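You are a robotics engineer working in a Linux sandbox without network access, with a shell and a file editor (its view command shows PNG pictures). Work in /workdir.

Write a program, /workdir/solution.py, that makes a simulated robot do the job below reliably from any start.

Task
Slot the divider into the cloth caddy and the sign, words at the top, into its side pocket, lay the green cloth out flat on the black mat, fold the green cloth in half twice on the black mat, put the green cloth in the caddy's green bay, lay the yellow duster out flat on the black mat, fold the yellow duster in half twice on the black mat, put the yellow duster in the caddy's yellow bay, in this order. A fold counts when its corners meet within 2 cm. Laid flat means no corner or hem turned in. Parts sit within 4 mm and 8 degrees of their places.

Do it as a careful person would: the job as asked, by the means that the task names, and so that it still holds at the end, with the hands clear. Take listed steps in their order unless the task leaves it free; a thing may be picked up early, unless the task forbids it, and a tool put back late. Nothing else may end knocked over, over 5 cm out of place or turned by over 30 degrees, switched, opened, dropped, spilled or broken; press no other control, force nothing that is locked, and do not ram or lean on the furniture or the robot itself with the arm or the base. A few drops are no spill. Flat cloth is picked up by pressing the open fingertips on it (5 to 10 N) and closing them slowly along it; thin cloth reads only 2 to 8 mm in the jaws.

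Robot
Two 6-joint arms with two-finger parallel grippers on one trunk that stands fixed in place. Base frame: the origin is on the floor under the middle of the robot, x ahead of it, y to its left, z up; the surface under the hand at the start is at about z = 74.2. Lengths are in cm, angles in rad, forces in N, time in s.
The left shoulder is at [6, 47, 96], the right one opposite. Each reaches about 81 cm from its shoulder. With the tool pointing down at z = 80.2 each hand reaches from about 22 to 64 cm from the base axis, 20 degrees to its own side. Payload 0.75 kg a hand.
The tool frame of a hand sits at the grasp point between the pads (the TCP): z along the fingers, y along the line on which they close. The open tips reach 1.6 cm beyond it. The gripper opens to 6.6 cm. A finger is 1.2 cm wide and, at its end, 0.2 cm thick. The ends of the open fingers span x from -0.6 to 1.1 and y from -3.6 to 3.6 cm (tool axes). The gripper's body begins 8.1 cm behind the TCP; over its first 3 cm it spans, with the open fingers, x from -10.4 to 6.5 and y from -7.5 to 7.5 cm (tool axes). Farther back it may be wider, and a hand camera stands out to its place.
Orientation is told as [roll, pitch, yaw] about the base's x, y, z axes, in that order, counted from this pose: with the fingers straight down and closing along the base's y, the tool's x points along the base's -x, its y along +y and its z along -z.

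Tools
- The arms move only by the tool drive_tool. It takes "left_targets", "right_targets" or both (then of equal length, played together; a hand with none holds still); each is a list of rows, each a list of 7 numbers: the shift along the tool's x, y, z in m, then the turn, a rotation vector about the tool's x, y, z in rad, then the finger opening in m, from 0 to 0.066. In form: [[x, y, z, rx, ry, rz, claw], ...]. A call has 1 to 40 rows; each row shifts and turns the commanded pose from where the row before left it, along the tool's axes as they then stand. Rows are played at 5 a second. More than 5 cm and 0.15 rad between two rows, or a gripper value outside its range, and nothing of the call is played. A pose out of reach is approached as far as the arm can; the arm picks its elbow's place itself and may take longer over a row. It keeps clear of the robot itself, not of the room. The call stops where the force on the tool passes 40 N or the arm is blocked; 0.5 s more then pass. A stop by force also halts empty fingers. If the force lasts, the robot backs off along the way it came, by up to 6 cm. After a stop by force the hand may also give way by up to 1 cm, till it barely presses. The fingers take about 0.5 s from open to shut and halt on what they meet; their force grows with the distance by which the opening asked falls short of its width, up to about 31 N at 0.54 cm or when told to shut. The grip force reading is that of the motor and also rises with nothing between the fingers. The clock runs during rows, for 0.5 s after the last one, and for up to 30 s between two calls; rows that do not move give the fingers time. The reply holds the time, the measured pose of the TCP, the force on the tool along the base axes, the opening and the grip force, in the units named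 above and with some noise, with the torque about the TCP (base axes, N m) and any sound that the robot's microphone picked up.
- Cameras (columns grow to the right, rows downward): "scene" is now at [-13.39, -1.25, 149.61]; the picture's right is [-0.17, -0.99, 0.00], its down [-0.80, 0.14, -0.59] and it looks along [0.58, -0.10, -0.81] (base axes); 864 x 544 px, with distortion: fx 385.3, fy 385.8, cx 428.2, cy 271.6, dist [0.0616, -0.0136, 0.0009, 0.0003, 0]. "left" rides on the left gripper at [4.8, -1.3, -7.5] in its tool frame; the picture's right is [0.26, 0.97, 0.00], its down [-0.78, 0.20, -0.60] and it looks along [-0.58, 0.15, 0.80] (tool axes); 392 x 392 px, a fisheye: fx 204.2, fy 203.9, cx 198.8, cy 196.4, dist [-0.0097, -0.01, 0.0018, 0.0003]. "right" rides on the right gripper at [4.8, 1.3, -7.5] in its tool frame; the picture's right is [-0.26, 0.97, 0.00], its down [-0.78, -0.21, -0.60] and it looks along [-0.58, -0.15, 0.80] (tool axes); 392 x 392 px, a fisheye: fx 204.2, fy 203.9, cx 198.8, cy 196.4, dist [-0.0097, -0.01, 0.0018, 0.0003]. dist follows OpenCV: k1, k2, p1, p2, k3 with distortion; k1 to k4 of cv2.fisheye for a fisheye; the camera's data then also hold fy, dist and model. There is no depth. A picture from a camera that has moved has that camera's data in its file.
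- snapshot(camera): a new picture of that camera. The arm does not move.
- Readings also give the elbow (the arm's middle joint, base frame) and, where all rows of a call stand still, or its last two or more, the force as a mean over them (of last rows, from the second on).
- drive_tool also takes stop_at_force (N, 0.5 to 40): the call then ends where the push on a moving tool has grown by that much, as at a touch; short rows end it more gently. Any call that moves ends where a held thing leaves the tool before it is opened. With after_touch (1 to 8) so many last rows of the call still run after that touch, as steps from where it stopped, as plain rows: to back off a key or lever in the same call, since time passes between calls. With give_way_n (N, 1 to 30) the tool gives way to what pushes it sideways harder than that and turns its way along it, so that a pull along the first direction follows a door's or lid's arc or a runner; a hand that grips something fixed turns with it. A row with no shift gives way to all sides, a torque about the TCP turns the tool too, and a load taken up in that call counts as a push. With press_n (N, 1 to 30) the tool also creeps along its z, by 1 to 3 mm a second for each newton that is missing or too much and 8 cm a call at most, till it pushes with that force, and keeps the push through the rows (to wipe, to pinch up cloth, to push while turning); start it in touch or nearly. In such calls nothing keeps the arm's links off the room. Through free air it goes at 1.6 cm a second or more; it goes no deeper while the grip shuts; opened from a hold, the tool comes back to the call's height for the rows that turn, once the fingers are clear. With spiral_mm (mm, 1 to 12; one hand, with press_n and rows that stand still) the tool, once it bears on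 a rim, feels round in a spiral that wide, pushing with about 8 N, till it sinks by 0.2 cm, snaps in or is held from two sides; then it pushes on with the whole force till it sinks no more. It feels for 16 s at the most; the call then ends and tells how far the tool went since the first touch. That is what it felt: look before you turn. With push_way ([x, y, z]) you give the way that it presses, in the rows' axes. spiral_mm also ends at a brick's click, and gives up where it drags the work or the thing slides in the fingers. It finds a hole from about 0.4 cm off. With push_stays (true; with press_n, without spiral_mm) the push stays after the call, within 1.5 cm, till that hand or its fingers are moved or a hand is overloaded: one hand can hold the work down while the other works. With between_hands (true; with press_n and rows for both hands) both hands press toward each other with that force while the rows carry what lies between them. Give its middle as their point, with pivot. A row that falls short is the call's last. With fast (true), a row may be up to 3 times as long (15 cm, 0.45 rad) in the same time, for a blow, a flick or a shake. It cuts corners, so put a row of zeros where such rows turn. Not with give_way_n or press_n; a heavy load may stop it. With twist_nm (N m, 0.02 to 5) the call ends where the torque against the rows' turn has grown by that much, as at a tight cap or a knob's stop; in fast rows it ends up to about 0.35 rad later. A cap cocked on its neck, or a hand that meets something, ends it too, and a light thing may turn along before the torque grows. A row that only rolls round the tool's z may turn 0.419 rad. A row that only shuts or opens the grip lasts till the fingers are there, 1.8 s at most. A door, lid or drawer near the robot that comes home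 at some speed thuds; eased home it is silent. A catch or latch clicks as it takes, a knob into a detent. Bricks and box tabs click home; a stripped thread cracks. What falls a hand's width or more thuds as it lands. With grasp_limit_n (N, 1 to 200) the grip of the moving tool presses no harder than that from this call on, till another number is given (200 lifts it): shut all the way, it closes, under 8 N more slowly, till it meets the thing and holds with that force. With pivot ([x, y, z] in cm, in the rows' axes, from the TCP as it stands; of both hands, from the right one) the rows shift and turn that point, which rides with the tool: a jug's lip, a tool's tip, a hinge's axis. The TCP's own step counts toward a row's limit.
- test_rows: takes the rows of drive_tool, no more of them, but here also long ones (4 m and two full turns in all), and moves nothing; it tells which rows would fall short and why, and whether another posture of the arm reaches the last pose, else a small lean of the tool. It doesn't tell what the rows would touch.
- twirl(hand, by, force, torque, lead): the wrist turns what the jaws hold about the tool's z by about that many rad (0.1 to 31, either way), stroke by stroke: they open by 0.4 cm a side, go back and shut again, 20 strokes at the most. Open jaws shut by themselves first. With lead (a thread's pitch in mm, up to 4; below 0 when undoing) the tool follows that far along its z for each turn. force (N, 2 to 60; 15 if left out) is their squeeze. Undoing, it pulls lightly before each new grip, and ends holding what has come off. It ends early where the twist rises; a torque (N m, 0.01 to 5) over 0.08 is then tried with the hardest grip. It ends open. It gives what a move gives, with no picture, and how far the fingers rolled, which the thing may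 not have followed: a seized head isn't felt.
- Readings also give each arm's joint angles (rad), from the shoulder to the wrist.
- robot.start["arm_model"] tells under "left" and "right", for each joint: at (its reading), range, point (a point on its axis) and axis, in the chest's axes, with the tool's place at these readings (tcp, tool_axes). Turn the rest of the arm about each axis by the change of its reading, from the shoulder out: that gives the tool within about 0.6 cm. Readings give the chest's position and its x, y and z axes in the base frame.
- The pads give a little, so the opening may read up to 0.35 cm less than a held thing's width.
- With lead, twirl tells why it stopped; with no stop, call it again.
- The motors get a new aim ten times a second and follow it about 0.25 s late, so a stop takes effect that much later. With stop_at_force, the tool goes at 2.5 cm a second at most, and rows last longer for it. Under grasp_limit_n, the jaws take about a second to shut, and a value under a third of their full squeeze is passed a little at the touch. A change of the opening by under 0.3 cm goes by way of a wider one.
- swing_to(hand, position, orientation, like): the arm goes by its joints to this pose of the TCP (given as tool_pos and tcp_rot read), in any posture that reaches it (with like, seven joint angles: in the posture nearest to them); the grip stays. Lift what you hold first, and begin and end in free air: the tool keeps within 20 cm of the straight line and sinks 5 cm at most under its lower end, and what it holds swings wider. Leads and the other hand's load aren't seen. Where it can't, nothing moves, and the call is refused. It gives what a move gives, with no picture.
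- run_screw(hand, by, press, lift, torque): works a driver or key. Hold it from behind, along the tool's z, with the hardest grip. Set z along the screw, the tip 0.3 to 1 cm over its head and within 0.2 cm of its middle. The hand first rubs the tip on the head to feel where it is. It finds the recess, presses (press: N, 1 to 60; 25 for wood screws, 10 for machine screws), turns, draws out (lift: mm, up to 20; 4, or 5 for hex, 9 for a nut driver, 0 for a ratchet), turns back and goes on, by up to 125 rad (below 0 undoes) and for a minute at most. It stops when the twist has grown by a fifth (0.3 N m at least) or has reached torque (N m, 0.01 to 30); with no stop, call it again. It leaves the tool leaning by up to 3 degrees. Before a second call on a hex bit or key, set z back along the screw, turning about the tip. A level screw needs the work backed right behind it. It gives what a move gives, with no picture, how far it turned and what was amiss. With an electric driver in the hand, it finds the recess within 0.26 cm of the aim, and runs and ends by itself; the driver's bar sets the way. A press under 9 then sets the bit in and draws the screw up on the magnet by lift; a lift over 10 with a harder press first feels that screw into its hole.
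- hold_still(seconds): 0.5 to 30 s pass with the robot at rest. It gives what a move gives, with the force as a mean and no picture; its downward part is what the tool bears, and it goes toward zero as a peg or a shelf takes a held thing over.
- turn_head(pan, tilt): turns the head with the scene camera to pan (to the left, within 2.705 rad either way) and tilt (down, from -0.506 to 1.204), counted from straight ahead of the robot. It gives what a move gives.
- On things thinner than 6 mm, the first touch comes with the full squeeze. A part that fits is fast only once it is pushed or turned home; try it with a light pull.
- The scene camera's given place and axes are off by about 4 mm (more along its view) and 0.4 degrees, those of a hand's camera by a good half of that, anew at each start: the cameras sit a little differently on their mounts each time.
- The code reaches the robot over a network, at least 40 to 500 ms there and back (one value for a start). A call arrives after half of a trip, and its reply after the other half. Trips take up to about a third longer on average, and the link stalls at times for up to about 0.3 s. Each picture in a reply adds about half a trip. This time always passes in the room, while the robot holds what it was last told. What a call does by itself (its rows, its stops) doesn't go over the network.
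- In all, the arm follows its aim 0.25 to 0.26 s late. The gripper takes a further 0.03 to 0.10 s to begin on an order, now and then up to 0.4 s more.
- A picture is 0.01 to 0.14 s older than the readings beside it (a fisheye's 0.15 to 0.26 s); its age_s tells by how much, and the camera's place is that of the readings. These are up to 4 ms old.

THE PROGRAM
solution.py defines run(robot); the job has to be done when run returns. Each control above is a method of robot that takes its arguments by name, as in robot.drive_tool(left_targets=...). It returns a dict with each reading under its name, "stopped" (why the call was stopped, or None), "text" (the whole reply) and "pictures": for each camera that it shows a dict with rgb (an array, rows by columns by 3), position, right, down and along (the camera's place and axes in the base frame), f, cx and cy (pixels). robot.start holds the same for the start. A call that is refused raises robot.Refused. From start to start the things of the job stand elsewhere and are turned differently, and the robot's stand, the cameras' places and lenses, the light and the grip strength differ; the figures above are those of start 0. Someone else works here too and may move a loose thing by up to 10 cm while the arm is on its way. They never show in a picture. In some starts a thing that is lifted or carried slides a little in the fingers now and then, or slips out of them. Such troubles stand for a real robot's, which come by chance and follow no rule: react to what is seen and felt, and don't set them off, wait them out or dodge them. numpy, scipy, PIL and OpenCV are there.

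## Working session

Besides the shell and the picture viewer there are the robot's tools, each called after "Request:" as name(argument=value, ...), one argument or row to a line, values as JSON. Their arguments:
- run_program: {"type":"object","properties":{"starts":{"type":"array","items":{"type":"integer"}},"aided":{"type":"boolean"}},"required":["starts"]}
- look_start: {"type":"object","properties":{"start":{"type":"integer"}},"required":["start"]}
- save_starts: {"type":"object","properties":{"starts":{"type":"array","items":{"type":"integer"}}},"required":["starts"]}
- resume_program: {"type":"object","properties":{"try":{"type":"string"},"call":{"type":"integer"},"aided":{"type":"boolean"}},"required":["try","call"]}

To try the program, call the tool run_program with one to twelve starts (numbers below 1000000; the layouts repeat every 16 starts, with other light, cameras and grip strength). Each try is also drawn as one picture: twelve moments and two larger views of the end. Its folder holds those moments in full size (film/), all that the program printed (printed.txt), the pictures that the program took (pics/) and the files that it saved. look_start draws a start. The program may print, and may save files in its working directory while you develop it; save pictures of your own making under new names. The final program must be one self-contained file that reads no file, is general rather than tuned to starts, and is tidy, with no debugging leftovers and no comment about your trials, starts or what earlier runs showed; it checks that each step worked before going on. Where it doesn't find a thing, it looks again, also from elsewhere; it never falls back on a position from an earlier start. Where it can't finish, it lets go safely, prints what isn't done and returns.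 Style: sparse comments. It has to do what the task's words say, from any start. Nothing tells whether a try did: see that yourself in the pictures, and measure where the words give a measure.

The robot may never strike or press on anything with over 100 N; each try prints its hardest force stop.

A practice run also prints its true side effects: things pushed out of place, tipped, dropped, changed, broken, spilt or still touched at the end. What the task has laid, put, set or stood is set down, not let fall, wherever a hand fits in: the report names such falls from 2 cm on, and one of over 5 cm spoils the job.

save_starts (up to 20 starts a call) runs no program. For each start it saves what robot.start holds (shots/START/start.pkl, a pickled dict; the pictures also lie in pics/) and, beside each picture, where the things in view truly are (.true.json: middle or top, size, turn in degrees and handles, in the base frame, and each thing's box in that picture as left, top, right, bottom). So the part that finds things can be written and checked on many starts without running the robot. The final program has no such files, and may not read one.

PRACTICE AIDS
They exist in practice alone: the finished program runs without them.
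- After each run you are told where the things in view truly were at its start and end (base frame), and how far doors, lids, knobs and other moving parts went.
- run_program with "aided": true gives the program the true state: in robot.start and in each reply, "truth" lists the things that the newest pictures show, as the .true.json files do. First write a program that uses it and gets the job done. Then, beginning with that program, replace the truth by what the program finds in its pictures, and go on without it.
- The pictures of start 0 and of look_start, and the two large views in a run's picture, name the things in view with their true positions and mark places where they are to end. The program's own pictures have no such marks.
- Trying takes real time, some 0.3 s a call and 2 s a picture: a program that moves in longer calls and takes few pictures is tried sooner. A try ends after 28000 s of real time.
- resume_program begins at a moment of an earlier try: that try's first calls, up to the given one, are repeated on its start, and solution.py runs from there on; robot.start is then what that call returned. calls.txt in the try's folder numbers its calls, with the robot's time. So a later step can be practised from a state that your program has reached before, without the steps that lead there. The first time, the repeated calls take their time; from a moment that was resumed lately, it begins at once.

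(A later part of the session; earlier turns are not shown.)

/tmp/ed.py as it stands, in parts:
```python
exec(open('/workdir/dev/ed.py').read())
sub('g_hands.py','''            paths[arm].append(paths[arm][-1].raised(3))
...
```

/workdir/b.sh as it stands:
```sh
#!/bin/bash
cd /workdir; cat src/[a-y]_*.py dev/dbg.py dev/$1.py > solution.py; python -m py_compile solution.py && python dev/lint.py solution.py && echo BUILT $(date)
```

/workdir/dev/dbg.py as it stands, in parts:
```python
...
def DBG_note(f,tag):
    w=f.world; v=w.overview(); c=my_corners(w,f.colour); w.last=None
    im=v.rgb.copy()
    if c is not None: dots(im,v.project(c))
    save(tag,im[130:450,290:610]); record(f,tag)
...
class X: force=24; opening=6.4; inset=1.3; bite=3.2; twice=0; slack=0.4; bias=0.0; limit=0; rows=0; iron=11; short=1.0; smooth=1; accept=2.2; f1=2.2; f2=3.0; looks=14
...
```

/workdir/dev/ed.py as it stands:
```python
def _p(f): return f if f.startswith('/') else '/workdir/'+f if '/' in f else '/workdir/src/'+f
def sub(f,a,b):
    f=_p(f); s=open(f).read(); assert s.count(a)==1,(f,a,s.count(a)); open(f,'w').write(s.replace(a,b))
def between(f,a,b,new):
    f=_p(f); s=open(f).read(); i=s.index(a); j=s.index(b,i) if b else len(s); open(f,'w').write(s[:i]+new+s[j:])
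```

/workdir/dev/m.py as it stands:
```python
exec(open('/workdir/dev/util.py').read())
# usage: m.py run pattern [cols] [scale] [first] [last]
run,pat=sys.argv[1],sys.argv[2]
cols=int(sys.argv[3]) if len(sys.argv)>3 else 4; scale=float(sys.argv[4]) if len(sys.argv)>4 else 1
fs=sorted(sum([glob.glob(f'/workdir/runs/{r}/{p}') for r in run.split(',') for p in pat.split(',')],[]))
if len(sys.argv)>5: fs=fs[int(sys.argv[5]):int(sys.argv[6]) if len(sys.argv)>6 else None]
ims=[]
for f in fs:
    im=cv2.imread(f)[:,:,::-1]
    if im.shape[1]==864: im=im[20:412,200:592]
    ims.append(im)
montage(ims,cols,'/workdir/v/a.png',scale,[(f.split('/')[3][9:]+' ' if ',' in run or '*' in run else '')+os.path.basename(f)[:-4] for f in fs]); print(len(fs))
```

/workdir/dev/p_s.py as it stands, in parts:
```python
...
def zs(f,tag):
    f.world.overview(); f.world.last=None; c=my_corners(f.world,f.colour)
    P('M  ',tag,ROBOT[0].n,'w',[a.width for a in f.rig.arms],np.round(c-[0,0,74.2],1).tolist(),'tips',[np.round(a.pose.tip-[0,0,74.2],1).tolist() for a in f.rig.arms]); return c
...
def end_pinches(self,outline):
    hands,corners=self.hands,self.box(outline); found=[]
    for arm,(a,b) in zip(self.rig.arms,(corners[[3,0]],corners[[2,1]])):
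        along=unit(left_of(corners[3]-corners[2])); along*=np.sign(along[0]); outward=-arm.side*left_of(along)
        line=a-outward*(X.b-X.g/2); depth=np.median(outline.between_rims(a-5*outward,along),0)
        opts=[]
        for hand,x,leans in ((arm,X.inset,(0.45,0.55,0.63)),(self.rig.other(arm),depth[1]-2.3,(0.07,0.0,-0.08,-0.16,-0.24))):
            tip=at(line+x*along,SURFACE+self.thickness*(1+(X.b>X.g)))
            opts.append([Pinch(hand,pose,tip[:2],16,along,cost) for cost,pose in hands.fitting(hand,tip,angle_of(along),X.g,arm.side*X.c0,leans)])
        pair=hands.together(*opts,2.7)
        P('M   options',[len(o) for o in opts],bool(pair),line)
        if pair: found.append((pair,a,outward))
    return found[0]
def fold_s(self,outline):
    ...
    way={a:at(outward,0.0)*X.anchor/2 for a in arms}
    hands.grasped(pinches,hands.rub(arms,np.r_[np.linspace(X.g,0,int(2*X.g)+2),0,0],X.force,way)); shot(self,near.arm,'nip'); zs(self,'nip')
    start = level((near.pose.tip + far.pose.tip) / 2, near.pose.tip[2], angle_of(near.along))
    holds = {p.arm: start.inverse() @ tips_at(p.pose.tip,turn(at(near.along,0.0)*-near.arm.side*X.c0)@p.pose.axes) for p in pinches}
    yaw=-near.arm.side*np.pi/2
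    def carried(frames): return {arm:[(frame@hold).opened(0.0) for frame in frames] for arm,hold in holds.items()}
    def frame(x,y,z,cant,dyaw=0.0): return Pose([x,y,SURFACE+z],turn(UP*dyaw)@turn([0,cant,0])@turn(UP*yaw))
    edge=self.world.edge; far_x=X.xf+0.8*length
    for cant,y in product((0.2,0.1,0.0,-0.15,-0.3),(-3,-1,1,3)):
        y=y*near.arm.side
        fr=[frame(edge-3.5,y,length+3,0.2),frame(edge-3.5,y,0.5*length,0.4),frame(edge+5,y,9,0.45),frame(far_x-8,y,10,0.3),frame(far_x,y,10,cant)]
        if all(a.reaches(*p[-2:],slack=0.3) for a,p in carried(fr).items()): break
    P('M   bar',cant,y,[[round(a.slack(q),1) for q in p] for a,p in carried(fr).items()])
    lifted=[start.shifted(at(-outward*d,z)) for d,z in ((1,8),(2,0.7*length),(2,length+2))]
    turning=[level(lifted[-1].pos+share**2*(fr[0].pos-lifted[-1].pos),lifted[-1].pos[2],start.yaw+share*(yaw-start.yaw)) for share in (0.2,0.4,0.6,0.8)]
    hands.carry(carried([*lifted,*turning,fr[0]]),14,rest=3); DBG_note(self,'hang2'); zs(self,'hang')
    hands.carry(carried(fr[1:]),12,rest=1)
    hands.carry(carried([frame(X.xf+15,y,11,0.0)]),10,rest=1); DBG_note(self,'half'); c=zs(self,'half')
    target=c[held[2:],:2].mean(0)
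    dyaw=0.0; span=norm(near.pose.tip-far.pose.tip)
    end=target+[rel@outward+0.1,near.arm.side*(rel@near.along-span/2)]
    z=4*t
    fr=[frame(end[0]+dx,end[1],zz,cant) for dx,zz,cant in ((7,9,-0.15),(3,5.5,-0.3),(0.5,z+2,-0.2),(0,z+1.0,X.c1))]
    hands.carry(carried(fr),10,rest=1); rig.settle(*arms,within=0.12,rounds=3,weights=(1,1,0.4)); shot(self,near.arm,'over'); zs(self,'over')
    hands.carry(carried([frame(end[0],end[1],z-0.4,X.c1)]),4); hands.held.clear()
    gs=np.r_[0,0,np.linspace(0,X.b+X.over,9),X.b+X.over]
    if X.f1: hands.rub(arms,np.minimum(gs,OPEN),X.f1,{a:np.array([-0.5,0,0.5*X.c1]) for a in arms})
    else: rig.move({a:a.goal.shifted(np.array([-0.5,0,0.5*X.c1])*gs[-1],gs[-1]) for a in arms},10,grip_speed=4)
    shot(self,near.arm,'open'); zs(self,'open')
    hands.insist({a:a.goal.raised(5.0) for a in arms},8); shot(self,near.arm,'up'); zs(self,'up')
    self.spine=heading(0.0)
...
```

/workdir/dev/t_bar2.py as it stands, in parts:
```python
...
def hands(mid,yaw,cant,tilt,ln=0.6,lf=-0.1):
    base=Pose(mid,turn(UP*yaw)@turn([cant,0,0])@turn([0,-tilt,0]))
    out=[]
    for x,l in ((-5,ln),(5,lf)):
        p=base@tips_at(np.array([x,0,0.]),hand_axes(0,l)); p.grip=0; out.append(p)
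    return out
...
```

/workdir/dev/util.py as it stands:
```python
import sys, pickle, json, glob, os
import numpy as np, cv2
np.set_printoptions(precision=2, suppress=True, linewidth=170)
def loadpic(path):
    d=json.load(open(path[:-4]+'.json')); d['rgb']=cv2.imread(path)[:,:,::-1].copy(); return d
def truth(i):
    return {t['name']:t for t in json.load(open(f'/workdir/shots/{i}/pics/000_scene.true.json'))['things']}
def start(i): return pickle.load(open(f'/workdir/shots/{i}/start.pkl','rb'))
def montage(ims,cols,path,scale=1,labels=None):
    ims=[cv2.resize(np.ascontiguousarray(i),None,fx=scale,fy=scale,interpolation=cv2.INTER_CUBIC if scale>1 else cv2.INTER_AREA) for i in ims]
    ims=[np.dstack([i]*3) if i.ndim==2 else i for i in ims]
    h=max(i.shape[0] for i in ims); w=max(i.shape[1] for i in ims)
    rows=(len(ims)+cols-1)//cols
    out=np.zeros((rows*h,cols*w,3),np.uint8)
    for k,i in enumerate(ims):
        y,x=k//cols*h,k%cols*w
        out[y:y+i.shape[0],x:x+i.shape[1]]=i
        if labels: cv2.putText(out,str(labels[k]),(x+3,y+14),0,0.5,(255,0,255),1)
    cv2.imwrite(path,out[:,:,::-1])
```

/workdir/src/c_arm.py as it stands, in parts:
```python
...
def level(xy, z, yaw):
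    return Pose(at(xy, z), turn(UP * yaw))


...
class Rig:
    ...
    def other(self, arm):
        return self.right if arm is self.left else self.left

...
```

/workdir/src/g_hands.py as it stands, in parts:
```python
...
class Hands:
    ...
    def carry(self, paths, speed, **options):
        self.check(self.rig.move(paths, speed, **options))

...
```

```bash
cd /workdir && cat src/d_world.py; cat dev/t_s.py dev/t_s2.py dev/q.sh; cat dev/p_x.py dev/p_h.py
```

```text
MAT_SIZE = (39.0, 37.0)
TRAY_SIZE = (37.64, 18.64, 4.0)
TRAY_FLOOR = 0.2
BAY_SIZE = 17.4
BAY_OFFSET = {GREEN: -9.6, YELLOW: 9.62}
LABEL_SIZE = (3.96, 10.97)
POCKET, POCKET_SIZE = np.array([0, -10.31, 1.4]), (5.76, 2.0, 2.8)
FINGER = ((1.9, -0.9, 0.9, 0.5), (-2.5, -1.3, 1.5, 2.6), (-3.5, -1.5, 2.3, 4.5), (-6, -2.2, 2.3, 5), (-9, -2.5, 2.0, 5))


class Trouble(Exception):
    pass


def blobs(mask, least):
    """Connected regions of at least so many pixels, largest first."""
    count, labels, stats, _ = cv2.connectedComponentsWithStats(mask.astype(np.uint8), connectivity=4)
    order = 1 + np.argsort(-stats[1:, cv2.CC_STAT_AREA])
    return [labels == k for k in order[:12] if stats[k, cv2.CC_STAT_AREA] >= least]


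def disc(radius):
    return cv2.getStructuringElement(cv2.MORPH_ELLIPSE, (2 * int(radius) + 1,) * 2)


def morph(mask, operation, radius):
    return cv2.morphologyEx(mask.astype(np.uint8), operation, disc(radius)) > 0


def finger_mask(view, tool, width):
    mask = np.zeros(view.rgb.shape[:2], np.uint8)
    for side in (-1, 1):
        rings = np.array([[[x, side * (width / 2 + y), z] for x, y in ((x0, -0.15), (x1, -0.15), (x1, y1), (x0, y1))]
                          for z, x0, x1, y1 in FINGER])
        for a, b in zip(rings, rings[1:]):
            for t in np.arange(4) / 4:
                corners = np.vstack([a + (b - a) * t, a + (b - a) * (t + 0.25)])
                cv2.fillConvexPoly(mask, cv2.convexHull(view.project(tool @ corners).astype(np.int32)), 1)
    rows, columns = np.indices(mask.shape)
    return (mask > 0) | (np.hypot(columns - view.centre[0], rows - view.centre[1]) > view.focal[0]) | (
        rows > view.centre[1] + 0.75 * view.focal[1])


class Plan:
    """A top-down grid over the table."""

    def __init__(self, low, high, step):
        self.low, self.step = np.array(low, float), step
        self.xy = np.stack(np.meshgrid(*(np.arange(a, b, step) for a, b in zip(low, high)), indexing="ij"), -1)

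    def classes(self, view, z):
        pixels = view.project(at(self.xy, z)).astype(np.float32)
        return cv2.remap(view.classes, pixels, None, cv2.INTER_NEAREST, borderMode=cv2.BORDER_CONSTANT)

    def cell(self, xy):
        return (np.asarray(xy)[..., :2] - self.low) / self.step

    def value(self, grid, xy, outside=0.0):
        return sample(grid.astype(np.float32), self.cell(xy)[..., ::-1], outside)

    def fill(self, polygon):
        mask = np.zeros(self.xy.shape[:2], np.uint8)
        cv2.fillPoly(mask, [np.round(self.cell(polygon)[:, ::-1] * 8).astype(np.int32)], 1, shift=3)
        return mask > 0

    def distance(self, mask):
        return cv2.distanceTransform((~mask).astype(np.uint8), cv2.DIST_L2, 5) * self.step


def rectangle(pose, size, margin=0.0):
    return (pose @ at(np.array([[-1, -1], [1, -1], [1, 1], [-1, 1]]) * (np.array(size[:2]) / 2 + margin), 0.0))[:, :2]


def box_distance(points, pose, size):
    beyond = np.abs(pose.inverse() @ points) - np.asarray(size) / 2
    return float((np.linalg.norm(np.maximum(beyond, 0), axis=-1) + np.minimum(beyond.max(-1), 0)).min())


def planar(pose, x):
    return pose.twisted(np.r_[x[0], x[1], 0, 0, 0, x[2]])


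def mat_edges():
    return Edges.rectangle(np.zeros(3), MAT_SIZE, DARK, TABLE, 0.7)


def caddy_edges(eye):
    labels = [Edges.rectangle([x, 0, 0.26], LABEL_SIZE, colour, WHITE, 0.5) for colour, x in BAY_OFFSET.items()]
    return Edges(Edges.silhouette(np.array([0, 0, 1.82]), TRAY_SIZE, eye, WHITE, TABLE | DARK, 0.6, foot=0.05),
                 Edges.silhouette(POCKET, POCKET_SIZE, eye, WHITE, TABLE, 0.4, foot=0.05), *labels)


class World:
    """Cameras and the things that stay: table, mat and caddy."""

    def __init__(self, rig):
        self.rig, self.robot = rig, rig.robot
        self.plan = Plan((12, -85), (92, 85), 0.25)
        self.balance = {}
        self.head_error = np.zeros(6)
        self.mat = self.caddy = self.table = self.edge = self.gaze = None
        self.fitted = []

    def view(self, camera):
        view = View(self.robot.snapshot(camera=camera)["pictures"][camera])
        colour = table_colour(view.rgb)
        self.balance[camera] = self.balance.get(camera, TABLE_COLOUR) if colour is None else colour
        view.balance = self.balance[camera]
        view.classes = classify(view.rgb, view.balance)
        return view

    def overview(self):
        view = self.view("scene")
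        view.pos, view.axes = view.pos + self.head_error[:3], turn(self.head_error[3:]) @ view.axes
        return view

    def landmarks(self, eye):
        parts = [(mat_edges(), self.mat), (caddy_edges(self.caddy.inverse() @ eye), self.caddy)]
        parts += [(plate.edges(self.caddy @ plate.seat, eye, 0.6), self.caddy @ plate.seat) for plate in self.fitted[:1]]
        return Edges(*(edges.moved(pose.pos, pose.axes) for edges, pose in parts))

    def caddy_gap(self, points):
        """Clearance of points from the caddy's walls and its pocket."""
        x, y, z = TRAY_SIZE
        walls = [((0, k * (y / 2 - 0.3)), (x, 0.6, z)) for k in (-1, 1)] + [((k * (x / 2 - 0.3), 0), (0.6, y, z)) for k in (-1, 1)]
        gaps = [box_distance(points, self.caddy @ level(xy, 1.8, 0.0), size) for xy, size in walls]
        return min(gaps + [box_distance(points, self.caddy @ Pose(POCKET), POCKET_SIZE)])

    def bay(self, colour):
        return self.caddy @ Pose([BAY_OFFSET[colour], 0, TRAY_FLOOR])

    def on_mat(self, outline, margin=0.0):
        return (np.abs(self.mat.inverse() @ at(outline.points, SURFACE))[:, :2] < np.array(MAT_SIZE) / 2 + margin).all()

    def glance(self, pan, tilt):
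        self.rig.note(self.robot.turn_head(pan=self.gaze[0] + pan, tilt=min(self.gaze[1] + tilt, 1.2)))

    def survey(self):
        for self.gaze in ((0.0, 0.9), (0.0, 1.05), (0.3, 0.85), (-0.3, 0.85)):
            self.glance(0.0, 0.0)
            if self.find_fixtures(self.view("scene")):
                return
        raise Trouble("the mat and the caddy were not found")

    def find_fixtures(self, view):
        plan = self.plan
        classes = plan.classes(view, SURFACE)
        blue = blobs(morph(classes == TABLE, cv2.MORPH_OPEN, 2), 1500)
        if not blue:
            return False
        top = cv2.boxPoints(cv2.minAreaRect(plan.xy[np.any(blue, 0)].astype(np.float32)))
        self.table = plan.fill(top)
        self.edge = plan.xy[self.table & (np.abs(plan.xy[..., 1]) < 15), 0].min()
        dark = blobs(morph(morph(self.table & (classes == DARK), cv2.MORPH_CLOSE, 2), cv2.MORPH_OPEN, 4), 9000)
        caddy = self.spot_caddy(view)
        if not dark or caddy is None:
            return False
        centre, _, degrees = cv2.minAreaRect(plan.xy[dark[0]].astype(np.float32))
        mat = level(centre, SURFACE, caddy.yaw + wrap(np.radians(degrees) - caddy.yaw, np.pi / 2))
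        x, fitted, _ = fit_edges(view, lambda x: mat_edges(), lambda x: lambda p: view.project(planar(mat, x) @ p),
                                 np.zeros(3), [1, 1, 0.05], (8, 4, 2))
        mat, own = planar(mat, x), (mat_edges(), caddy_edges(caddy.inverse() @ view.pos))

        def projector(x):
            # the caddy's points are told from the mat's by their height
            return lambda p: view.project(np.where(p[:, 2:] < -50, planar(mat, x[6:9]) @ (p + 100 * UP), planar(caddy, x[9:]) @ p),
                                          view.pos + x[:3], turn(x[3:6]) @ view.axes)

        both = Edges(own[0].moved(-100 * UP, np.eye(3)), own[1])
        x, fitted, _ = fit_edges(view, lambda x: both, projector, np.zeros(12),
                                 np.r_[[0.8] * 3, [0.012] * 3, [3, 3, 0.1] * 2], (4, 3, 2, 2))
        self.head_error, self.mat, self.caddy = x[:6], planar(mat, x[6:9]), planar(caddy, x[9:])
        return fitted > 0.5 * len(both.points)

    def spot_caddy(self, view):
        plan = self.plan
        white = blobs(morph(self.table & (plan.classes(view, SURFACE + 2) == WHITE), cv2.MORPH_OPEN, 1), 3000)
        classes = plan.classes(view, SURFACE + TRAY_FLOOR)
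        for region in white:
            inside = plan.fill(cv2.convexHull(plan.xy[region].astype(np.float32))[:, 0])
            labels = [blobs(inside & (classes == colour), 200) for colour in (GREEN, YELLOW)]
            if all(labels):
                green, yellow = (plan.xy[found[0]].mean(0) for found in labels)
                return level((green + yellow) / 2, SURFACE, angle_of(yellow - green))
        return None

    def track_caddy(self, view):
        """Follows the caddy in an overview, in case it was moved."""
        edges = caddy_edges(self.caddy.inverse() @ view.pos)
        best = None
        for guess in (self.caddy, self.spot_caddy(view)):
            if guess is not None:
                x, fitted, _ = fit_edges(view, lambda x: edges, lambda x: lambda p: view.project(planar(guess, x) @ p),
                                         np.zeros(3), [2, 2, 0.1], (8, 4, 2, 2))
                if best is None or fitted > best[0] + 10:
                    best = fitted, planar(guess, x)
        change = self.caddy.twist_to(best[1])
        if best[0] > 70 and (norm(change[:3]) > 0.25 or abs(change[5]) > 0.012):
            self.caddy = best[1]

    def close_up(self, arm, rough=False, learn=True):
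        """A picture from a hand, placed by the mat and the caddy where they show."""
        view = self.view(arm.name)
        view.unmasked = view.classes.copy()
        view.classes[finger_mask(view, arm.read, arm.width)] = 0
        mount = arm.read.inverse() @ Pose(view.pos, view.axes)
        basis = arm.error_basis(arm.read)
        expected = basis @ arm.offsets

        def camera(x):
            return arm.read.twisted(x) @ mount

        def projector(x):
            lens = camera(x)
            return lambda p: view.project(p, lens.pos, lens.axes)

        edges = self.landmarks(camera(expected).pos)
        spread, reaches = ([1.5] * 3 + [0.12] * 3, (32, 20, 12, 6, 3, 2, 2)) if rough else ([1.0] * 3 + [0.04] * 3, (9, 5, 3, 2, 2))
        x, view.fitted, covariance = fit_edges(view, lambda x: edges, projector, expected, spread, reaches)
        view.surprise = x - expected
        plausible = rough or (norm(view.surprise[:3]) < 1.0 and norm(view.surprise[3:]) < 0.05)
        if view.fitted < (90 if rough else 40) or not plausible:
            x, view.fitted = expected, 0
        elif learn and view.fitted >= 90:
            arm.learn(x, covariance / 12)
        lens = camera(x)
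        view.pos, view.axes = lens.pos, lens.axes
        view.tool = arm.pose.twisted(x - basis @ arm.offsets)
        return view

    def calibrate(self):
        rig, mat = self.rig, self.mat.pos
        for arm in rig.arms:
            inward = -arm.side * np.pi / 2
            stations = [(mat[0] - 12, 12, 21, 0.6, 0.15), (mat[0] - 12, 13, 14, 1.0, 0.0), (mat[0] + 4, 19, 15, 0.9, 0.3),
                        (mat[0] - 9, 6, 15, 0.55, 0.4), (mat[0] - 10, 16, 16, 0.15, 0.0)]
            seen = 0
            for x, aside, height, facing, lean in stations:
                pose = Pose([x, mat[1] + arm.side * aside, SURFACE + height], hand_axes(facing * inward, lean), OPEN)
                while not arm.reaches(pose, slack=0.5):
                    pose = pose.shifted(unit(at(arm.shoulder - pose.pos, 0.0)))
                rig.move({arm: pose}, rest=1)
                seen += self.close_up(arm, rough=seen < 3).fitted > 0
            rig.park(arm)
            if seen < 2:
                raise Trouble(f"the {arm.name} hand's camera did not find the mat")
exec(open('/workdir/dev/mock.py').read())
exec(open('/workdir/dev/p_s.py').read().split('@guarded')[0])
shot=lambda *a:None
w=load('025_start48'); h=H[0]=Hands(w); sp=Spreader(h,GREEN,28.0,0.3); f=Folder(sp); print(w.mat.pos)
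st=[0]
def zs(f,tag):
    if tag=='start': return np.array([[31,6,75],[31,6,75],[31,-22,75],[31,-22,75.]])
    return np.array([[31.5,-4,75]]*4)
h.stand_by(); fold_s(f,shape(w,(38.3,-8),(14.8,28)))
exec(open('/workdir/dev/mock.py').read())
w=load('025_start48'); h=H[0]=Hands(w); L,R=w.rig.arms
# near = right; both face +y after the turn; right at y-5.5, left at y+5.5
def best(tipR,tipL,facing,cant):
    out=[]
    for ln in (0.2,0.3,0.4,0.5,0.6,0.7):
        for lf in (0.2,0.1,0,-0.1,-0.2,-0.3,-0.4,-0.5):
            a=tips_at(tipR,hand_axes(facing,ln,cant),0.0); b=tips_at(tipL,hand_axes(facing,lf,cant),0.0)
            if min(R.slack(a),L.slack(b))>0.4 and gap((R,a),(L,b))>2.7: out.append((ln,lf))
    return out
for x,z,c in ((21,27,0.2),(21,12,0.4),(30,9,.45),(44,10,.3),(51,10,0.1),(46,11,0),(38,5.5,-.3),(35,1,0.08),(35,1,0)):
    for y in (-3,0,3,6):
        o=best(np.array([x,y-5.5,74.2+z]),np.array([x,y+5.5,74.2+z]),np.pi/2,c)
        print(x,z,c,y,len(o),[(k,[b for a,b in o if a==k][::6]) for k in sorted({a for a,b in o})])
print(hand_axes(np.pi/2,0,0.3)[:,2])
for k in (0,0.2,0.4,0.6,0.8,1):
    for cx,cy in ((38,3),(34,3),(30,3),(26,3)):
        f=k*np.pi/2; m=np.array([cx,cy,101.]); d=at(heading(f),0.)*5.5
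        o=best(m-d,m+d,f,0); print(k,cx,len(o),[(k,[b for a,b in o if a==k][::6]) for k in sorted({a for a,b in o})])
cd /workdir; date; for r in $(ls runs | tail -$1); do echo == $r; grep '^M \|Error\|^   !\|locate\|touch\|pinched\|Mishap' runs/$r/log.txt | sed 's/  */ /g'| cut -c1-200; grep -h 'hang2\|hang3' runs/$r/rec.jsonl | cut -c1-230; done; python dev/m.py $(ls runs | tail -$1 | paste -sd,) "${2:-d*peek*.png}" ${3:-4} ${4:-1.2}
@guarded
def run(robot):
    rig=Rig(robot); w=World(rig); rig.park(); w.survey(); w.calibrate(); f=Fitter(w); f.place(f.divider); f.place(f.sign)
    h=Hands(w); cloth(h,GREEN); cloth(h,YELLOW)
@guarded
def run(robot):
    rig=Rig(robot); w=World(rig); rig.park(); w.survey(); w.calibrate(); f=Fitter(w); f.place(f.divider); f.place(f.sign)
    cloth(Hands(w),(GREEN,YELLOW)[START%2])
```

```bash
cd /workdir && python dev/t_s2.py 2>&1 | cut -c1-220; cat dev/mock.py
```

```text
21 27 0.2 -3 17 [(0.3, [-0.5]), (0.4, [-0.4]), (0.5, [-0.2]), (0.6, [-0.1]), (0.7, [-0.1])]
21 27 0.2 0 22 [(0.3, [-0.5]), (0.4, [-0.4]), (0.5, [-0.2]), (0.6, [0.1, -0.5]), (0.7, [0.2, -0.4])]
21 27 0.2 3 22 [(0.3, [-0.5]), (0.4, [-0.4]), (0.5, [-0.2]), (0.6, [0.1, -0.5]), (0.7, [0.2, -0.4])]
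21 27 0.2 6 22 [(0.3, [-0.5]), (0.4, [-0.4]), (0.5, [-0.2]), (0.6, [0.1, -0.5]), (0.7, [0.2, -0.4])]
21 12 0.4 -3 22 [(0.3, [-0.5]), (0.4, [-0.4]), (0.5, [-0.2]), (0.6, [0.1, -0.5]), (0.7, [0.2, -0.4])]
21 12 0.4 0 22 [(0.3, [-0.5]), (0.4, [-0.4]), (0.5, [-0.2]), (0.6, [0.1, -0.5]), (0.7, [0.2, -0.4])]
21 12 0.4 3 22 [(0.3, [-0.5]), (0.4, [-0.4]), (0.5, [-0.2]), (0.6, [0.1, -0.5]), (0.7, [0.2, -0.4])]
21 12 0.4 6 22 [(0.3, [-0.5]), (0.4, [-0.4]), (0.5, [-0.2]), (0.6, [0.1, -0.5]), (0.7, [0.2, -0.4])]
30 9 0.45 -3 22 [(0.3, [-0.5]), (0.4, [-0.4]), (0.5, [-0.2]), (0.6, [0.1, -0.5]), (0.7, [0.2, -0.4])]
30 9 0.45 0 22 [(0.3, [-0.5]), (0.4, [-0.4]), (0.5, [-0.2]), (0.6, [0.1, -0.5]), (0.7, [0.2, -0.4])]
30 9 0.45 3 22 [(0.3, [-0.5]), (0.4, [-0.4]), (0.5, [-0.2]), (0.6, [0.1, -0.5]), (0.7, [0.2, -0.4])]
30 9 0.45 6 22 [(0.3, [-0.5]), (0.4, [-0.4]), (0.5, [-0.2]), (0.6, [0.1, -0.5]), (0.7, [0.2, -0.4])]
44 10 0.3 -3 12 [(0.3, [-0.5]), (0.4, [-0.4]), (0.5, [-0.3]), (0.6, [-0.3]), (0.7, [-0.3])]
44 10 0.3 0 15 [(0.3, [-0.5]), (0.4, [-0.4]), (0.5, [-0.2]), (0.6, [-0.2]), (0.7, [-0.2])]
44 10 0.3 3 19 [(0.3, [-0.5]), (0.4, [-0.4]), (0.5, [-0.2]), (0.6, [0]), (0.7, [0])]
44 10 0.3 6 20 [(0.4, [-0.4]), (0.5, [-0.2]), (0.6, [0.1, -0.5]), (0.7, [0.1, -0.5])]
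51 10 0.1 -3 5 [(0.3, [-0.5]), (0.4, [-0.5]), (0.5, [-0.5]), (0.6, [-0.5]), (0.7, [-0.5])]
51 10 0.1 0 12 [(0.3, [-0.5]), (0.4, [-0.4]), (0.5, [-0.3]), (0.6, [-0.3]), (0.7, [-0.3])]
51 10 0.1 3 12 [(0.5, [-0.2]), (0.6, [-0.2]), (0.7, [-0.2])]
51 10 0.1 6 10 [(0.6, [-0.1]), (0.7, [-0.1])]
46 11 0 -3 17 [(0.3, [-0.5]), (0.4, [-0.4]), (0.5, [-0.2]), (0.6, [-0.1]), (0.7, [-0.1])]
46 11 0 0 19 [(0.3, [-0.5]), (0.4, [-0.4]), (0.5, [-0.2]), (0.6, [0]), (0.7, [0])]
46 11 0 3 22 [(0.3, [-0.5]), (0.4, [-0.4]), (0.5, [-0.2]), (0.6, [0.1, -0.5]), (0.7, [0.2, -0.4])]
46 11 0 6 22 [(0.3, [-0.5]), (0.4, [-0.4]), (0.5, [-0.2]), (0.6, [0.1, -0.5]), (0.7, [0.2, -0.4])]
38 5.5 -0.3 -3 1 [(0.4, [-0.4])]
38 5.5 -0.3 0 1 [(0.4, [-0.4])]
38 5.5 -0.3 3 1 [(0.4, [-0.4])]
38 5.5 -0.3 6 2 [(0.5, [-0.2])]
35 1 0.08 -3 14 [(0.3, [-0.5]), (0.4, [-0.4]), (0.5, [-0.2]), (0.6, [0.1, -0.5])]
35 1 0.08 0 22 [(0.3, [-0.5]), (0.4, [-0.4]), (0.5, [-0.2]), (0.6, [0.1, -0.5]), (0.7, [0.2, -0.4])]
35 1 0.08 3 22 [(0.3, [-0.5]), (0.4, [-0.4]), (0.5, [-0.2]), (0.6, [0.1, -0.5]), (0.7, [0.2, -0.4])]
35 1 0.08 6 22 [(0.3, [-0.5]), (0.4, [-0.4]), (0.5, [-0.2]), (0.6, [0.1, -0.5]), (0.7, [0.2, -0.4])]
35 1 0 -3 14 [(0.3, [-0.5]), (0.4, [-0.4]), (0.5, [-0.2]), (0.6, [0.1, -0.5])]
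35 1 0 0 14 [(0.3, [-0.5]), (0.4, [-0.4]), (0.5, [-0.2]), (0.6, [0.1, -0.5])]
35 1 0 3 14 [(0.3, [-0.5]), (0.4, [-0.4]), (0.5, [-0.2]), (0.6, [0.1, -0.5])]
35 1 0 6 22 [(0.3, [-0.5]), (0.4, [-0.4]), (0.5, [-0.2]), (0.6, [0.1, -0.5]), (0.7, [0.2, -0.4])]
[-0.3   0.   -0.96]
0 38 0 []
0 34 1 [(0.7, [0.2])]
0 30 5 [(0.6, [0.1]), (0.7, [0.2])]
0 26 10 [(0.5, [-0.2]), (0.6, [0.1]), (0.7, [0.2])]
0.2 38 0 []
0.2 34 3 [(0.6, [0.1]), (0.7, [0.2])]
0.2 30 13 [(0.5, [-0.2]), (0.6, [0.1]), (0.7, [0.2])]
0.2 26 22 [(0.3, [-0.5]), (0.4, [-0.4]), (0.5, [-0.2]), (0.6, [0.1, -0.5]), (0.7, [0.2, -0.4])]
0.4 38 0 []
0.4 34 22 [(0.3, [-0.5]), (0.4, [-0.4]), (0.5, [-0.2]), (0.6, [0.1, -0.5]), (0.7, [0.2, -0.4])]
0.4 30 22 [(0.3, [-0.5]), (0.4, [-0.4]), (0.5, [-0.2]), (0.6, [0.1, -0.5]), (0.7, [0.2, -0.4])]
0.4 26 22 [(0.3, [-0.5]), (0.4, [-0.4]), (0.5, [-0.2]), (0.6, [0.1, -0.5]), (0.7, [0.2, -0.4])]
0.6 38 19 [(0.3, [-0.5]), (0.4, [-0.4]), (0.5, [-0.2]), (0.6, [0]), (0.7, [0])]
0.6 34 22 [(0.3, [-0.5]), (0.4, [-0.4]), (0.5, [-0.2]), (0.6, [0.1, -0.5]), (0.7, [0.2, -0.4])]
0.6 30 22 [(0.3, [-0.5]), (0.4, [-0.4]), (0.5, [-0.2]), (0.6, [0.1, -0.5]), (0.7, [0.2, -0.4])]
0.6 26 22 [(0.3, [-0.5]), (0.4, [-0.4]), (0.5, [-0.2]), (0.6, [0.1, -0.5]), (0.7, [0.2, -0.4])]
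0.8 38 21 [(0.3, [-0.5]), (0.4, [-0.4]), (0.5, [-0.2]), (0.6, [0.1, -0.5]), (0.7, [0.1, -0.5])]
0.8 34 22 [(0.3, [-0.5]), (0.4, [-0.4]), (0.5, [-0.2]), (0.6, [0.1, -0.5]), (0.7, [0.2, -0.4])]
0.8 30 22 [(0.3, [-0.5]), (0.4, [-0.4]), (0.5, [-0.2]), (0.6, [0.1, -0.5]), (0.7, [0.2, -0.4])]
0.8 26 22 [(0.3, [-0.5]), (0.4, [-0.4]), (0.5, [-0.2]), (0.6, [0.1, -0.5]), (0.7, [0.2, -0.4])]
1 38 22 [(0.3, [-0.5]), (0.4, [-0.4]), (0.5, [-0.2]), (0.6, [0.1, -0.5]), (0.7, [0.2, -0.4])]
1 34 22 [(0.3, [-0.5]), (0.4, [-0.4]), (0.5, [-0.2]), (0.6, [0.1, -0.5]), (0.7, [0.2, -0.4])]
1 30 22 [(0.3, [-0.5]), (0.4, [-0.4]), (0.5, [-0.2]), (0.6, [0.1, -0.5]), (0.7, [0.2, -0.4])]
1 26 22 [(0.3, [-0.5]), (0.4, [-0.4]), (0.5, [-0.2]), (0.6, [0.1, -0.5]), (0.7, [0.2, -0.4])]
exec(open('/workdir/dev/util.py').read())
src=''.join(open(f).read() for f in sorted(glob.glob('/workdir/src/[a-y]_*.py')))
os.makedirs('/tmp/mock',exist_ok=True); os.chdir('/tmp/mock')
exec(src+open('/workdir/dev/dbg.py').read())
def P(*a): print(*a)
class FR: n=0; time=0; truth={}
ROBOT[0]=FR
for k in ('DBG_look','DBG_note','DBG_shot','DBG_aim','DBG_hand','measure'): globals()[k]=lambda *a,**k:None
def load(run):
    f=sorted(glob.glob(f'/workdir/runs/{run}/ck*.pkl'))[0]
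    sp,n,tr=_Un(open(f,'rb')).load(); w=sp.world
    w.edge=w.plan.xy[w.table & (np.abs(w.plan.xy[..., 1]) < 15), 0].min(); w.gaze=(0,.9)
    fit=Fitter(w); w.fitted=list(fit.plates); return w
def fake_play(self,paths,**k):
    h=H[0]; worst={}
    n=max(len(p) for p in paths.values())
    for i in range(n):
        for a,p in paths.items():
            a.aim=a.sent=a.read=p[min(i,len(p)-1)]; a.width=max(a.aim.grip,0.4)
            worst[a.name+' slack']=min(worst.get(a.name+' slack',99),a.slack(a.aim)); worst[a.name+' room']=min(worst.get(a.name+' room',99),h.room(a,a.goal.opened(a.aim.grip)))
            worst[a.name+' z']=min(worst.get(a.name+' z',99),(a.goal@a.body(a.aim.grip))[:,2].min()-SURFACE+1)
        worst['gap']=min(worst.get('gap',99),gap(*((a,a.goal.opened(a.aim.grip)) for a in self.arms))-1.5)
    bad={k:round(v,1) for k,v in worst.items() if v<0.3}
    if bad: print('   BAD',n,bad,[a.goal.tip for a in paths],[s.function for s in __import__('inspect').stack()[2:5]])
    FR.time+=n*.2+.5
Rig.play=fake_play
Hands.locate=lambda *a:np.zeros(6)
H=[None]
def shape(w,c,size,yaw=0,z=0.15):
    return Outline(w.plan,w.plan.fill(rectangle(level(c,0,yaw),size)),SURFACE+z)
```

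```bash
cd /workdir && python - <<'E'
exec(open('dev/ed.py').read())
sub('dev/p_s.py',"((arm,X.inset,(0.45,0.55,0.63)),(self.rig.other(arm),depth[1]-2.3,(0.07,0.0,-0.08,-0.16,-0.24)))","((arm,X.inset,(0.55,0.6)),(self.rig.other(arm),depth[1]-2.3,(-0.24,-0.3)))")
sub('dev/p_s.py',"for cant,y in product((0.2,0.1,0.0,-0.15,-0.3),(-3,-1,1,3)):\n        y=y*near.arm.side","for cant,y in product((0.2,0.1,0.0,-0.1),(-1,1,3,5)):\n        y=-y*near.arm.side")
between('dev/p_s.py',"    lifted=[start","    hands.carry(carried(fr[1:])","""    way=fr[0].pos-start.pos
    turning=[level(start.pos+s*way,start.pos[2]+z*way[2],start.yaw+k*(yaw-start.yaw)) for s,z,k in ((0.03,0.25,0.0),(0.12,0.5,0.15),(0.25,0.75,0.35),(0.45,0.95,0.55),(0.7,1,0.8))]
    hands.carry(carried([*turning,fr[0]]),14,rest=3); DBG_note(self,'hang2'); zs(self,'hang')
""")
sub('dev/p_s.py',"((7,9,-0.15),(3,5.5,-0.3),(0.5,z+2,-0.2),(0,z+1.0,X.c1))","((7,9,-0.05),(3,5.5,-0.08),(0.5,z+2,-0.05),(0,z+1.0,X.c1))")
E
sed -n 18,50p dev/p_s.py; python dev/t_s.py 2>&1 | cut -c1-220
```

```text
        if pair: found.append((pair,a,outward))
    return found[0]
def fold_s(self,outline):
    hands,rig=self.hands,self.rig; t=self.thickness; length=self.side-X.b
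    pinches,corner,outward=end_pinches(self,outline); near,far=pinches; arms=[p.arm for p in pinches]
    hands.hover({near.arm: near.pose.shifted(at(-2.9 * near.along, HOVER)), far.arm: far.pose.raised(HOVER)})
    c0=zs(self,'start'); held=np.argsort([norm(q[:2]-corner) for q in c0])
    hands.reach_for(pinches,outline,self.colour,True); shot(self,near.arm,'touch')
    inner=near.arm.pose.tip[:2]-outward*X.g/2; rel=c0[held[:2],:2].mean(0)-inner; P('M   true bite',rel@outward,'inset',-rel@near.along)
    way={a:at(outward,0.0)*X.anchor/2 for a in arms}
    hands.grasped(pinches,hands.rub(arms,np.r_[np.linspace(X.g,0,int(2*X.g)+2),0,0],X.force,way)); shot(self,near.arm,'nip'); zs(self,'nip')
    start = level((near.pose.tip + far.pose.tip) / 2, near.pose.tip[2], angle_of(near.along))
    holds = {p.arm: start.inverse() @ tips_at(p.pose.tip,turn(at(near.along,0.0)*-near.arm.side*X.c0)@p.pose.axes) for p in pinches}
    yaw=-near.arm.side*np.pi/2
    def carried(frames): return {arm:[(frame@hold).opened(0.0) for frame in frames] for arm,hold in holds.items()}
    def frame(x,y,z,cant,dyaw=0.0): return Pose([x,y,SURFACE+z],turn(UP*dyaw)@turn([0,cant,0])@turn(UP*yaw))
    edge=self.world.edge; far_x=X.xf+0.8*length
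    for cant,y in product((0.2,0.1,0.0,-0.1),(-1,1,3,5)):
        y=-y*near.arm.side
        fr=[frame(edge-3.5,y,length+3,0.2),frame(edge-3.5,y,0.5*length,0.4),frame(edge+5,y,9,0.45),frame(far_x-8,y,10,0.3),frame(far_x,y,10,cant)]
        if all(a.reaches(*p[-2:],slack=0.3) for a,p in carried(fr).items()): break
    P('M   bar',cant,y,[[round(a.slack(q),1) for q in p] for a,p in carried(fr).items()])
    way=fr[0].pos-start.pos
    turning=[level(start.pos+s*way,start.pos[2]+z*way[2],start.yaw+k*(yaw-start.yaw)) for s,z,k in ((0.03,0.25,0.0),(0.12,0.5,0.15),(0.25,0.75,0.35),(0.45,0.95,0.55),(0.7,1,0.8))]
    hands.carry(carried([*turning,fr[0]]),14,rest=3); DBG_note(self,'hang2'); zs(self,'hang')
    hands.carry(carried(fr[1:]),12,rest=1)
    hands.carry(carried([frame(X.xf+15,y,11,0.0)]),10,rest=1); DBG_note(self,'half'); c=zs(self,'half')
    target=c[held[2:],:2].mean(0)
    dyaw=0.0; span=norm(near.pose.tip-far.pose.tip)
    end=target+[rel@outward+0.1,near.arm.side*(rel@near.along-span/2)]
    z=4*t
    fr=[frame(end[0]+dx,end[1],zz,cant) for dx,zz,cant in ((7,9,-0.05),(3,5.5,-0.08),(0.5,z+2,-0.05),(0,z+1.0,X.c1))]
    hands.carry(carried(fr),10,rest=1); rig.settle(*arms,within=0.12,rounds=3,weights=(1,1,0.4)); shot(self,near.arm,'over'); zs(self,'over')
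[48.32 -5.3  74.2 ]
M   options [0, 0] False [ 31.   -21.05]
M   options [2, 1] True [31.    5.05]
   touch [array([-0.,  0.]), array([-0.,  0.])]
M   true bite 3.199992639063487 inset 1.5000509451135993
   pinched right 0.4 at [32.5   5.05] [ 0.   0.  -0.3] [-0.9 -1.6 -0.7] 13.5
   pinched left 0.4 at [43.5   5.05] [ 0.   0.  -0.3] [ 1.2 -1.1  2.4] 13.5
M   bar 0.2 5.0 [[5.5, 3.6, 3.7, 3.8, -1.0], [1.9, 4.3, 5.3, 5.0, 0.7]]
```

```bash
cd /workdir && python - <<'E'
exec(open('dev/ed.py').read())
sub('dev/p_s.py',"for cant,y in product((0.2,0.1,0.0,-0.1),(-1,1,3,5)):","for y,cant in product((0,1,2,3,5),(0.3,0.2,0.1,0.0,-0.1)):")
sub('dev/p_s.py',"far_x=X.xf+0.8*length","far_x=X.xf+0.75*length")
E
python dev/t_s.py 2>&1 | cut -c1-220; printf '036_start68 200 slack=-0.5\n034_start60 329 slack=-0.5\n' > dev/queue.txt; ./b.sh p_s
```

```text
[48.32 -5.3  74.2 ]
M   options [0, 0] False [ 31.   -21.05]
M   options [2, 1] True [31.    5.05]
   touch [array([-0.,  0.]), array([-0.,  0.])]
M   true bite 3.199992639063487 inset 1.5000509451135993
   pinched right 0.4 at [32.5   5.05] [ 0.   0.  -0.3] [-0.9 -1.6 -0.7] 13.5
   pinched left 0.4 at [43.5   5.05] [ 0.   0.  -0.3] [ 1.2 -1.1  2.4] 13.5
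M   bar 0.1 -0.0 [[5.4, 3.4, 3.6, 4.6, 4.1], [1.3, 3.5, 4.4, 3.6, 0.5]]
BUILT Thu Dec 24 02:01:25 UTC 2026
```

Request:
resume_program(
  try="036_start68",
  call=200,
  aided=true,
)

```text
start 68: the program ran to its end; ended at 387 s after 46 calls; force stops 0; side effects: none; picture: runs/051_start68/film.png
truly, at the start (base frame, cm): red divider middle [50.3, -5.5, 76.7], turned -102.0 degrees; white sign middle [47.7, -19.6, 77.7], turned -121.0 degrees; green cloth middle [38.2, 26.6, 76.8], its own corners [[44.0, 34.7, 75.1], [35.5, 30.0, 74.3], [30.8, 21.4, 74.3], [45.0, 33.8, 75.9]], 20% lying open; black mat top [47.7, -6.5, 74.2], turned -90.0 degrees; caddy's green bay top [38.4, -36.0, 74.4], turned -90.0 degrees; yellow duster middle [56.7, 24.0, 75.5], its own corners [[58.2, 31.0, 74.1], [60.7, 19.9, 74.1], [59.5, 19.0, 77.2], [52.8, 35.1, 74.2]], 31% lying open; caddy's yellow bay top [57.6, -36.0, 74.4], turned -90.0 degrees; cloth caddy middle [48.0, -37.0, 76.0], turned -90.0 degrees
truly, at the end (base frame, cm): red divider middle [48.1, -36.1, 76.9], turned -90.0 degrees; white sign middle [48.0, -46.5, 77.9], turned -180.0 degrees; green cloth middle [37.5, 0.7, 75.5], its own corners [[31.5, -6.2, 74.6], [31.5, -5.6, 78.0], [32.7, -5.9, 75.6], [30.6, -5.4, 75.5]], 26% lying open; black mat top [47.7, -6.5, 74.2], turned -90.0 degrees; caddy's green bay top [38.4, -36.1, 74.4], turned -90.0 degrees; yellow duster middle [56.7, 24.0, 75.5], its own corners [[58.2, 31.0, 74.1], [60.7, 19.9, 74.1], [59.5, 19.0, 77.2], [52.8, 35.1, 74.2]], 31% lying open; caddy's yellow bay top [57.6, -36.1, 74.4], turned -90.0 degrees; cloth caddy middle [48.0, -37.1, 76.0], turned -90.0 degrees
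```

Request:
resume_program(
  try="034_start60",
  call=329,
  aided=true,
)

```text
start 60: the program ran to its end; ended at 632 s after 1 calls; force stops 0; side effects: none; picture: runs/052_start60/film.png
truly, at the start (base frame, cm): red divider middle [54.9, -1.1, 76.7], turned -95.0 degrees; white sign middle [53.3, -18.8, 77.7], turned -119.0 degrees; green cloth middle [38.3, 17.8, 76.9], its own corners [[44.6, 23.9, 74.6], [36.1, 20.5, 74.3], [30.8, 12.3, 74.5], [44.4, 26.4, 77.9]], 19% lying open; black mat top [47.7, -6.5, 74.2], turned -90.0 degrees; caddy's green bay top [38.4, -36.0, 74.4], turned -90.0 degrees; yellow duster middle [56.7, 24.0, 75.5], its own corners [[58.2, 31.0, 74.1], [60.7, 20.0, 74.1], [59.5, 19.0, 77.2], [52.7, 35.1, 74.2]], 31% lying open; caddy's yellow bay top [57.6, -36.0, 74.4], turned -90.0 degrees; cloth caddy middle [48.0, -37.0, 76.0], turned -90.0 degrees
truly, at the end (base frame, cm): red divider middle [48.0, -35.9, 76.9], turned -90.0 degrees; white sign middle [48.1, -46.3, 77.9], turned -180.0 degrees; green cloth middle [38.2, -35.4, 75.6], its own corners [[30.3, -29.3, 75.9], [33.1, -27.3, 75.1], [33.6, -27.6, 74.7], [31.9, -29.3, 74.7]], 29% lying open; black mat top [47.7, -6.5, 74.2], turned -90.0 degrees; caddy's green bay top [38.4, -36.0, 74.4], turned -90.0 degrees; yellow duster middle [40.7, -3.6, 74.5], its own corners [[34.9, -17.8, 74.3], [34.4, -16.0, 74.7], [34.2, 10.2, 75.2], [34.5, 9.1, 74.3]], 50% lying open; caddy's yellow bay top [57.6, -36.0, 74.4], turned -90.0 degrees; cloth caddy middle [48.0, -37.0, 76.0], turned -90.0 degrees
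CRASH
```

```bash
cd /workdir && bash dev/q.sh 2 'd*.png' 5 1 ; tail -12 runs/052_start60/log.txt | cut -c1-200
```

```text
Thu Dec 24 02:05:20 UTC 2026
== 051_start68
M VARIANT 036_start68 200 slack=-0.5
M g f1 201 t326 WORST 0.8 [-0.3 -0.3 0.7] [-0.2 -0.1 0.6] box [15.2 28.1] at [-16. -1.6]
M options [0, 0] False [ 31.42 -20.89]
M options [2, 2] True [32.22 5.34]
M start 203 w [4.5, 4.47] [[31.0, -21.4, 0.9], [31.9, 6.0, 1.0], [32.2, 6.3, 0.3], [31.2, -21.3, 0.3]] tips [[43.2, 4.8, 6.5], [30.8, 5.4, 6.0]]
 locate right [ 0.12 -0.18] [-0.19 0.03] 90 0.04 1078
 locate left [-0.36 -0.12] [ 0.03 -0.05] 54 0.029 884
 touch [array([-0.4 , 0.49]), array([0.08, 0.08])]
 touch [array([0.06, 0.08]), array([0.09, 0.09])]
 touch [array([0.04, 0.06]), array([0.11, 0.14])]
M true bite 3.101738276446347 inset 1.5113169206539985
 pinched right 0.78 at [33.71 5.29] [-0.02 -0.58 0.79] [-1.6 -0.5 18.9] 349.3
 pinched left 1.07 at [43.21 5. ] [-0.45 0.07 -0.04] [-3.2 2.6 11.7] 349.3
M nip 221 w [1.05, 0.68] [[31.4, -19.8, 0.8], [31.5, 4.5, 5.1], [31.7, 4.7, 2.5], [31.5, -19.8, 0.3]] tips [[42.7, 5.2, 2.6], [33.4, 4.3, 3.2]]
M bar 0.0 -0.0 [[5.2, 2.8, 3.1, 4.3, 4.8], [1.1, 3.4, 4.3, 3.2, 1.7]]
M hang 224 w [0.65, 0.65] [[21.7, -5.0, 2.6], [20.6, -6.4, 29.9], [19.6, -6.8, 27.6], [18.0, -4.4, 2.2]] tips [[20.5, 4.9, 28.2], [20.0, -4.9, 28.2]]
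M half 228 w [0.62, 0.65] [[30.4, -5.3, 0.5], [45.7, -6.4, 12.8], [45.2, -6.8, 10.3], [29.6, -4.5, 1.5]] tips [[46.2, 4.8, 10.9], [45.6, -4.7, 10.9]]
M over 234 w [0.5, 0.65] [[30.9, -5.5, 0.4], [33.3, -5.1, 4.1], [32.7, -5.5, 1.6], [30.1, -4.8, 1.4]] tips [[33.3, 6.3, 2.2], [33.0, -3.3, 2.2]]
M open 239 w [4.22, 4.25] [[31.7, -5.7, 0.3], [33.3, -5.0, 3.6], [32.9, -5.3, 0.8], [30.8, -5.0, 1.0]] tips [[31.9, 6.4, 1.1], [31.9, -3.2, 1.9]]
M up 242 w [4.17, 4.2] [[31.4, -5.7, 0.4], [31.4, -5.1, 3.8], [32.6, -5.4, 1.4], [30.5, -4.9, 1.3]] tips [[31.4, 6.9, 5.9], [31.3, -3.9, 6.4]]
M g f2 244 t383 XY 2.2 3d 3.5 [-0.9 0.8 0.9] [1.2 0.3 1. ] [0. 0.6 3.4] box [14.4 15.2] at [-16.1 0.7]
{"tag": "hang2", "n": 223, "t": 355.7, "colour": "g", "c": [[22.44, -5.17, 76.9], [20.64, -6.37, 104.1], [19.64, -6.77, 101.8], [19.44, -4.47, 76.4]], "tips": [[20.52, 4.86, 102.44], [19.99, -4.86, 102.45]], "w": [0.65, 0.65]}
== 052_start60
M VARIANT 034_start60 329 slack=-0.5
M y f1 330 t632 WORST 1.9 [-0.3 1.1 0.9] [-0.5 1.8 0.4] box [14.2 28.1] at [-13.2 2.9]
M options [0, 2] False [ 35.07 -17.07]
M options [0, 2] False [34.78 9.05]
IndexError: list index out of range
13
         ~~^^^^^^^^^^
  File "solution.py", line 2164, in run
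    fold_s(f,o)
    ~~~~~~^^^^^
  File "solution.py", line 2124, in fold_s
    pinches,corner,outward=end_pinches(self,outline); near,far=pinches; arms=[p.arm for p in pinches]
                           ~~~~~~~~~~~^^^^^^^^^^^^^^
  File "solution.py", line 2121, in end_pinches
    return found[0]
           ~~~~~^^^
IndexError: list index out of range
```

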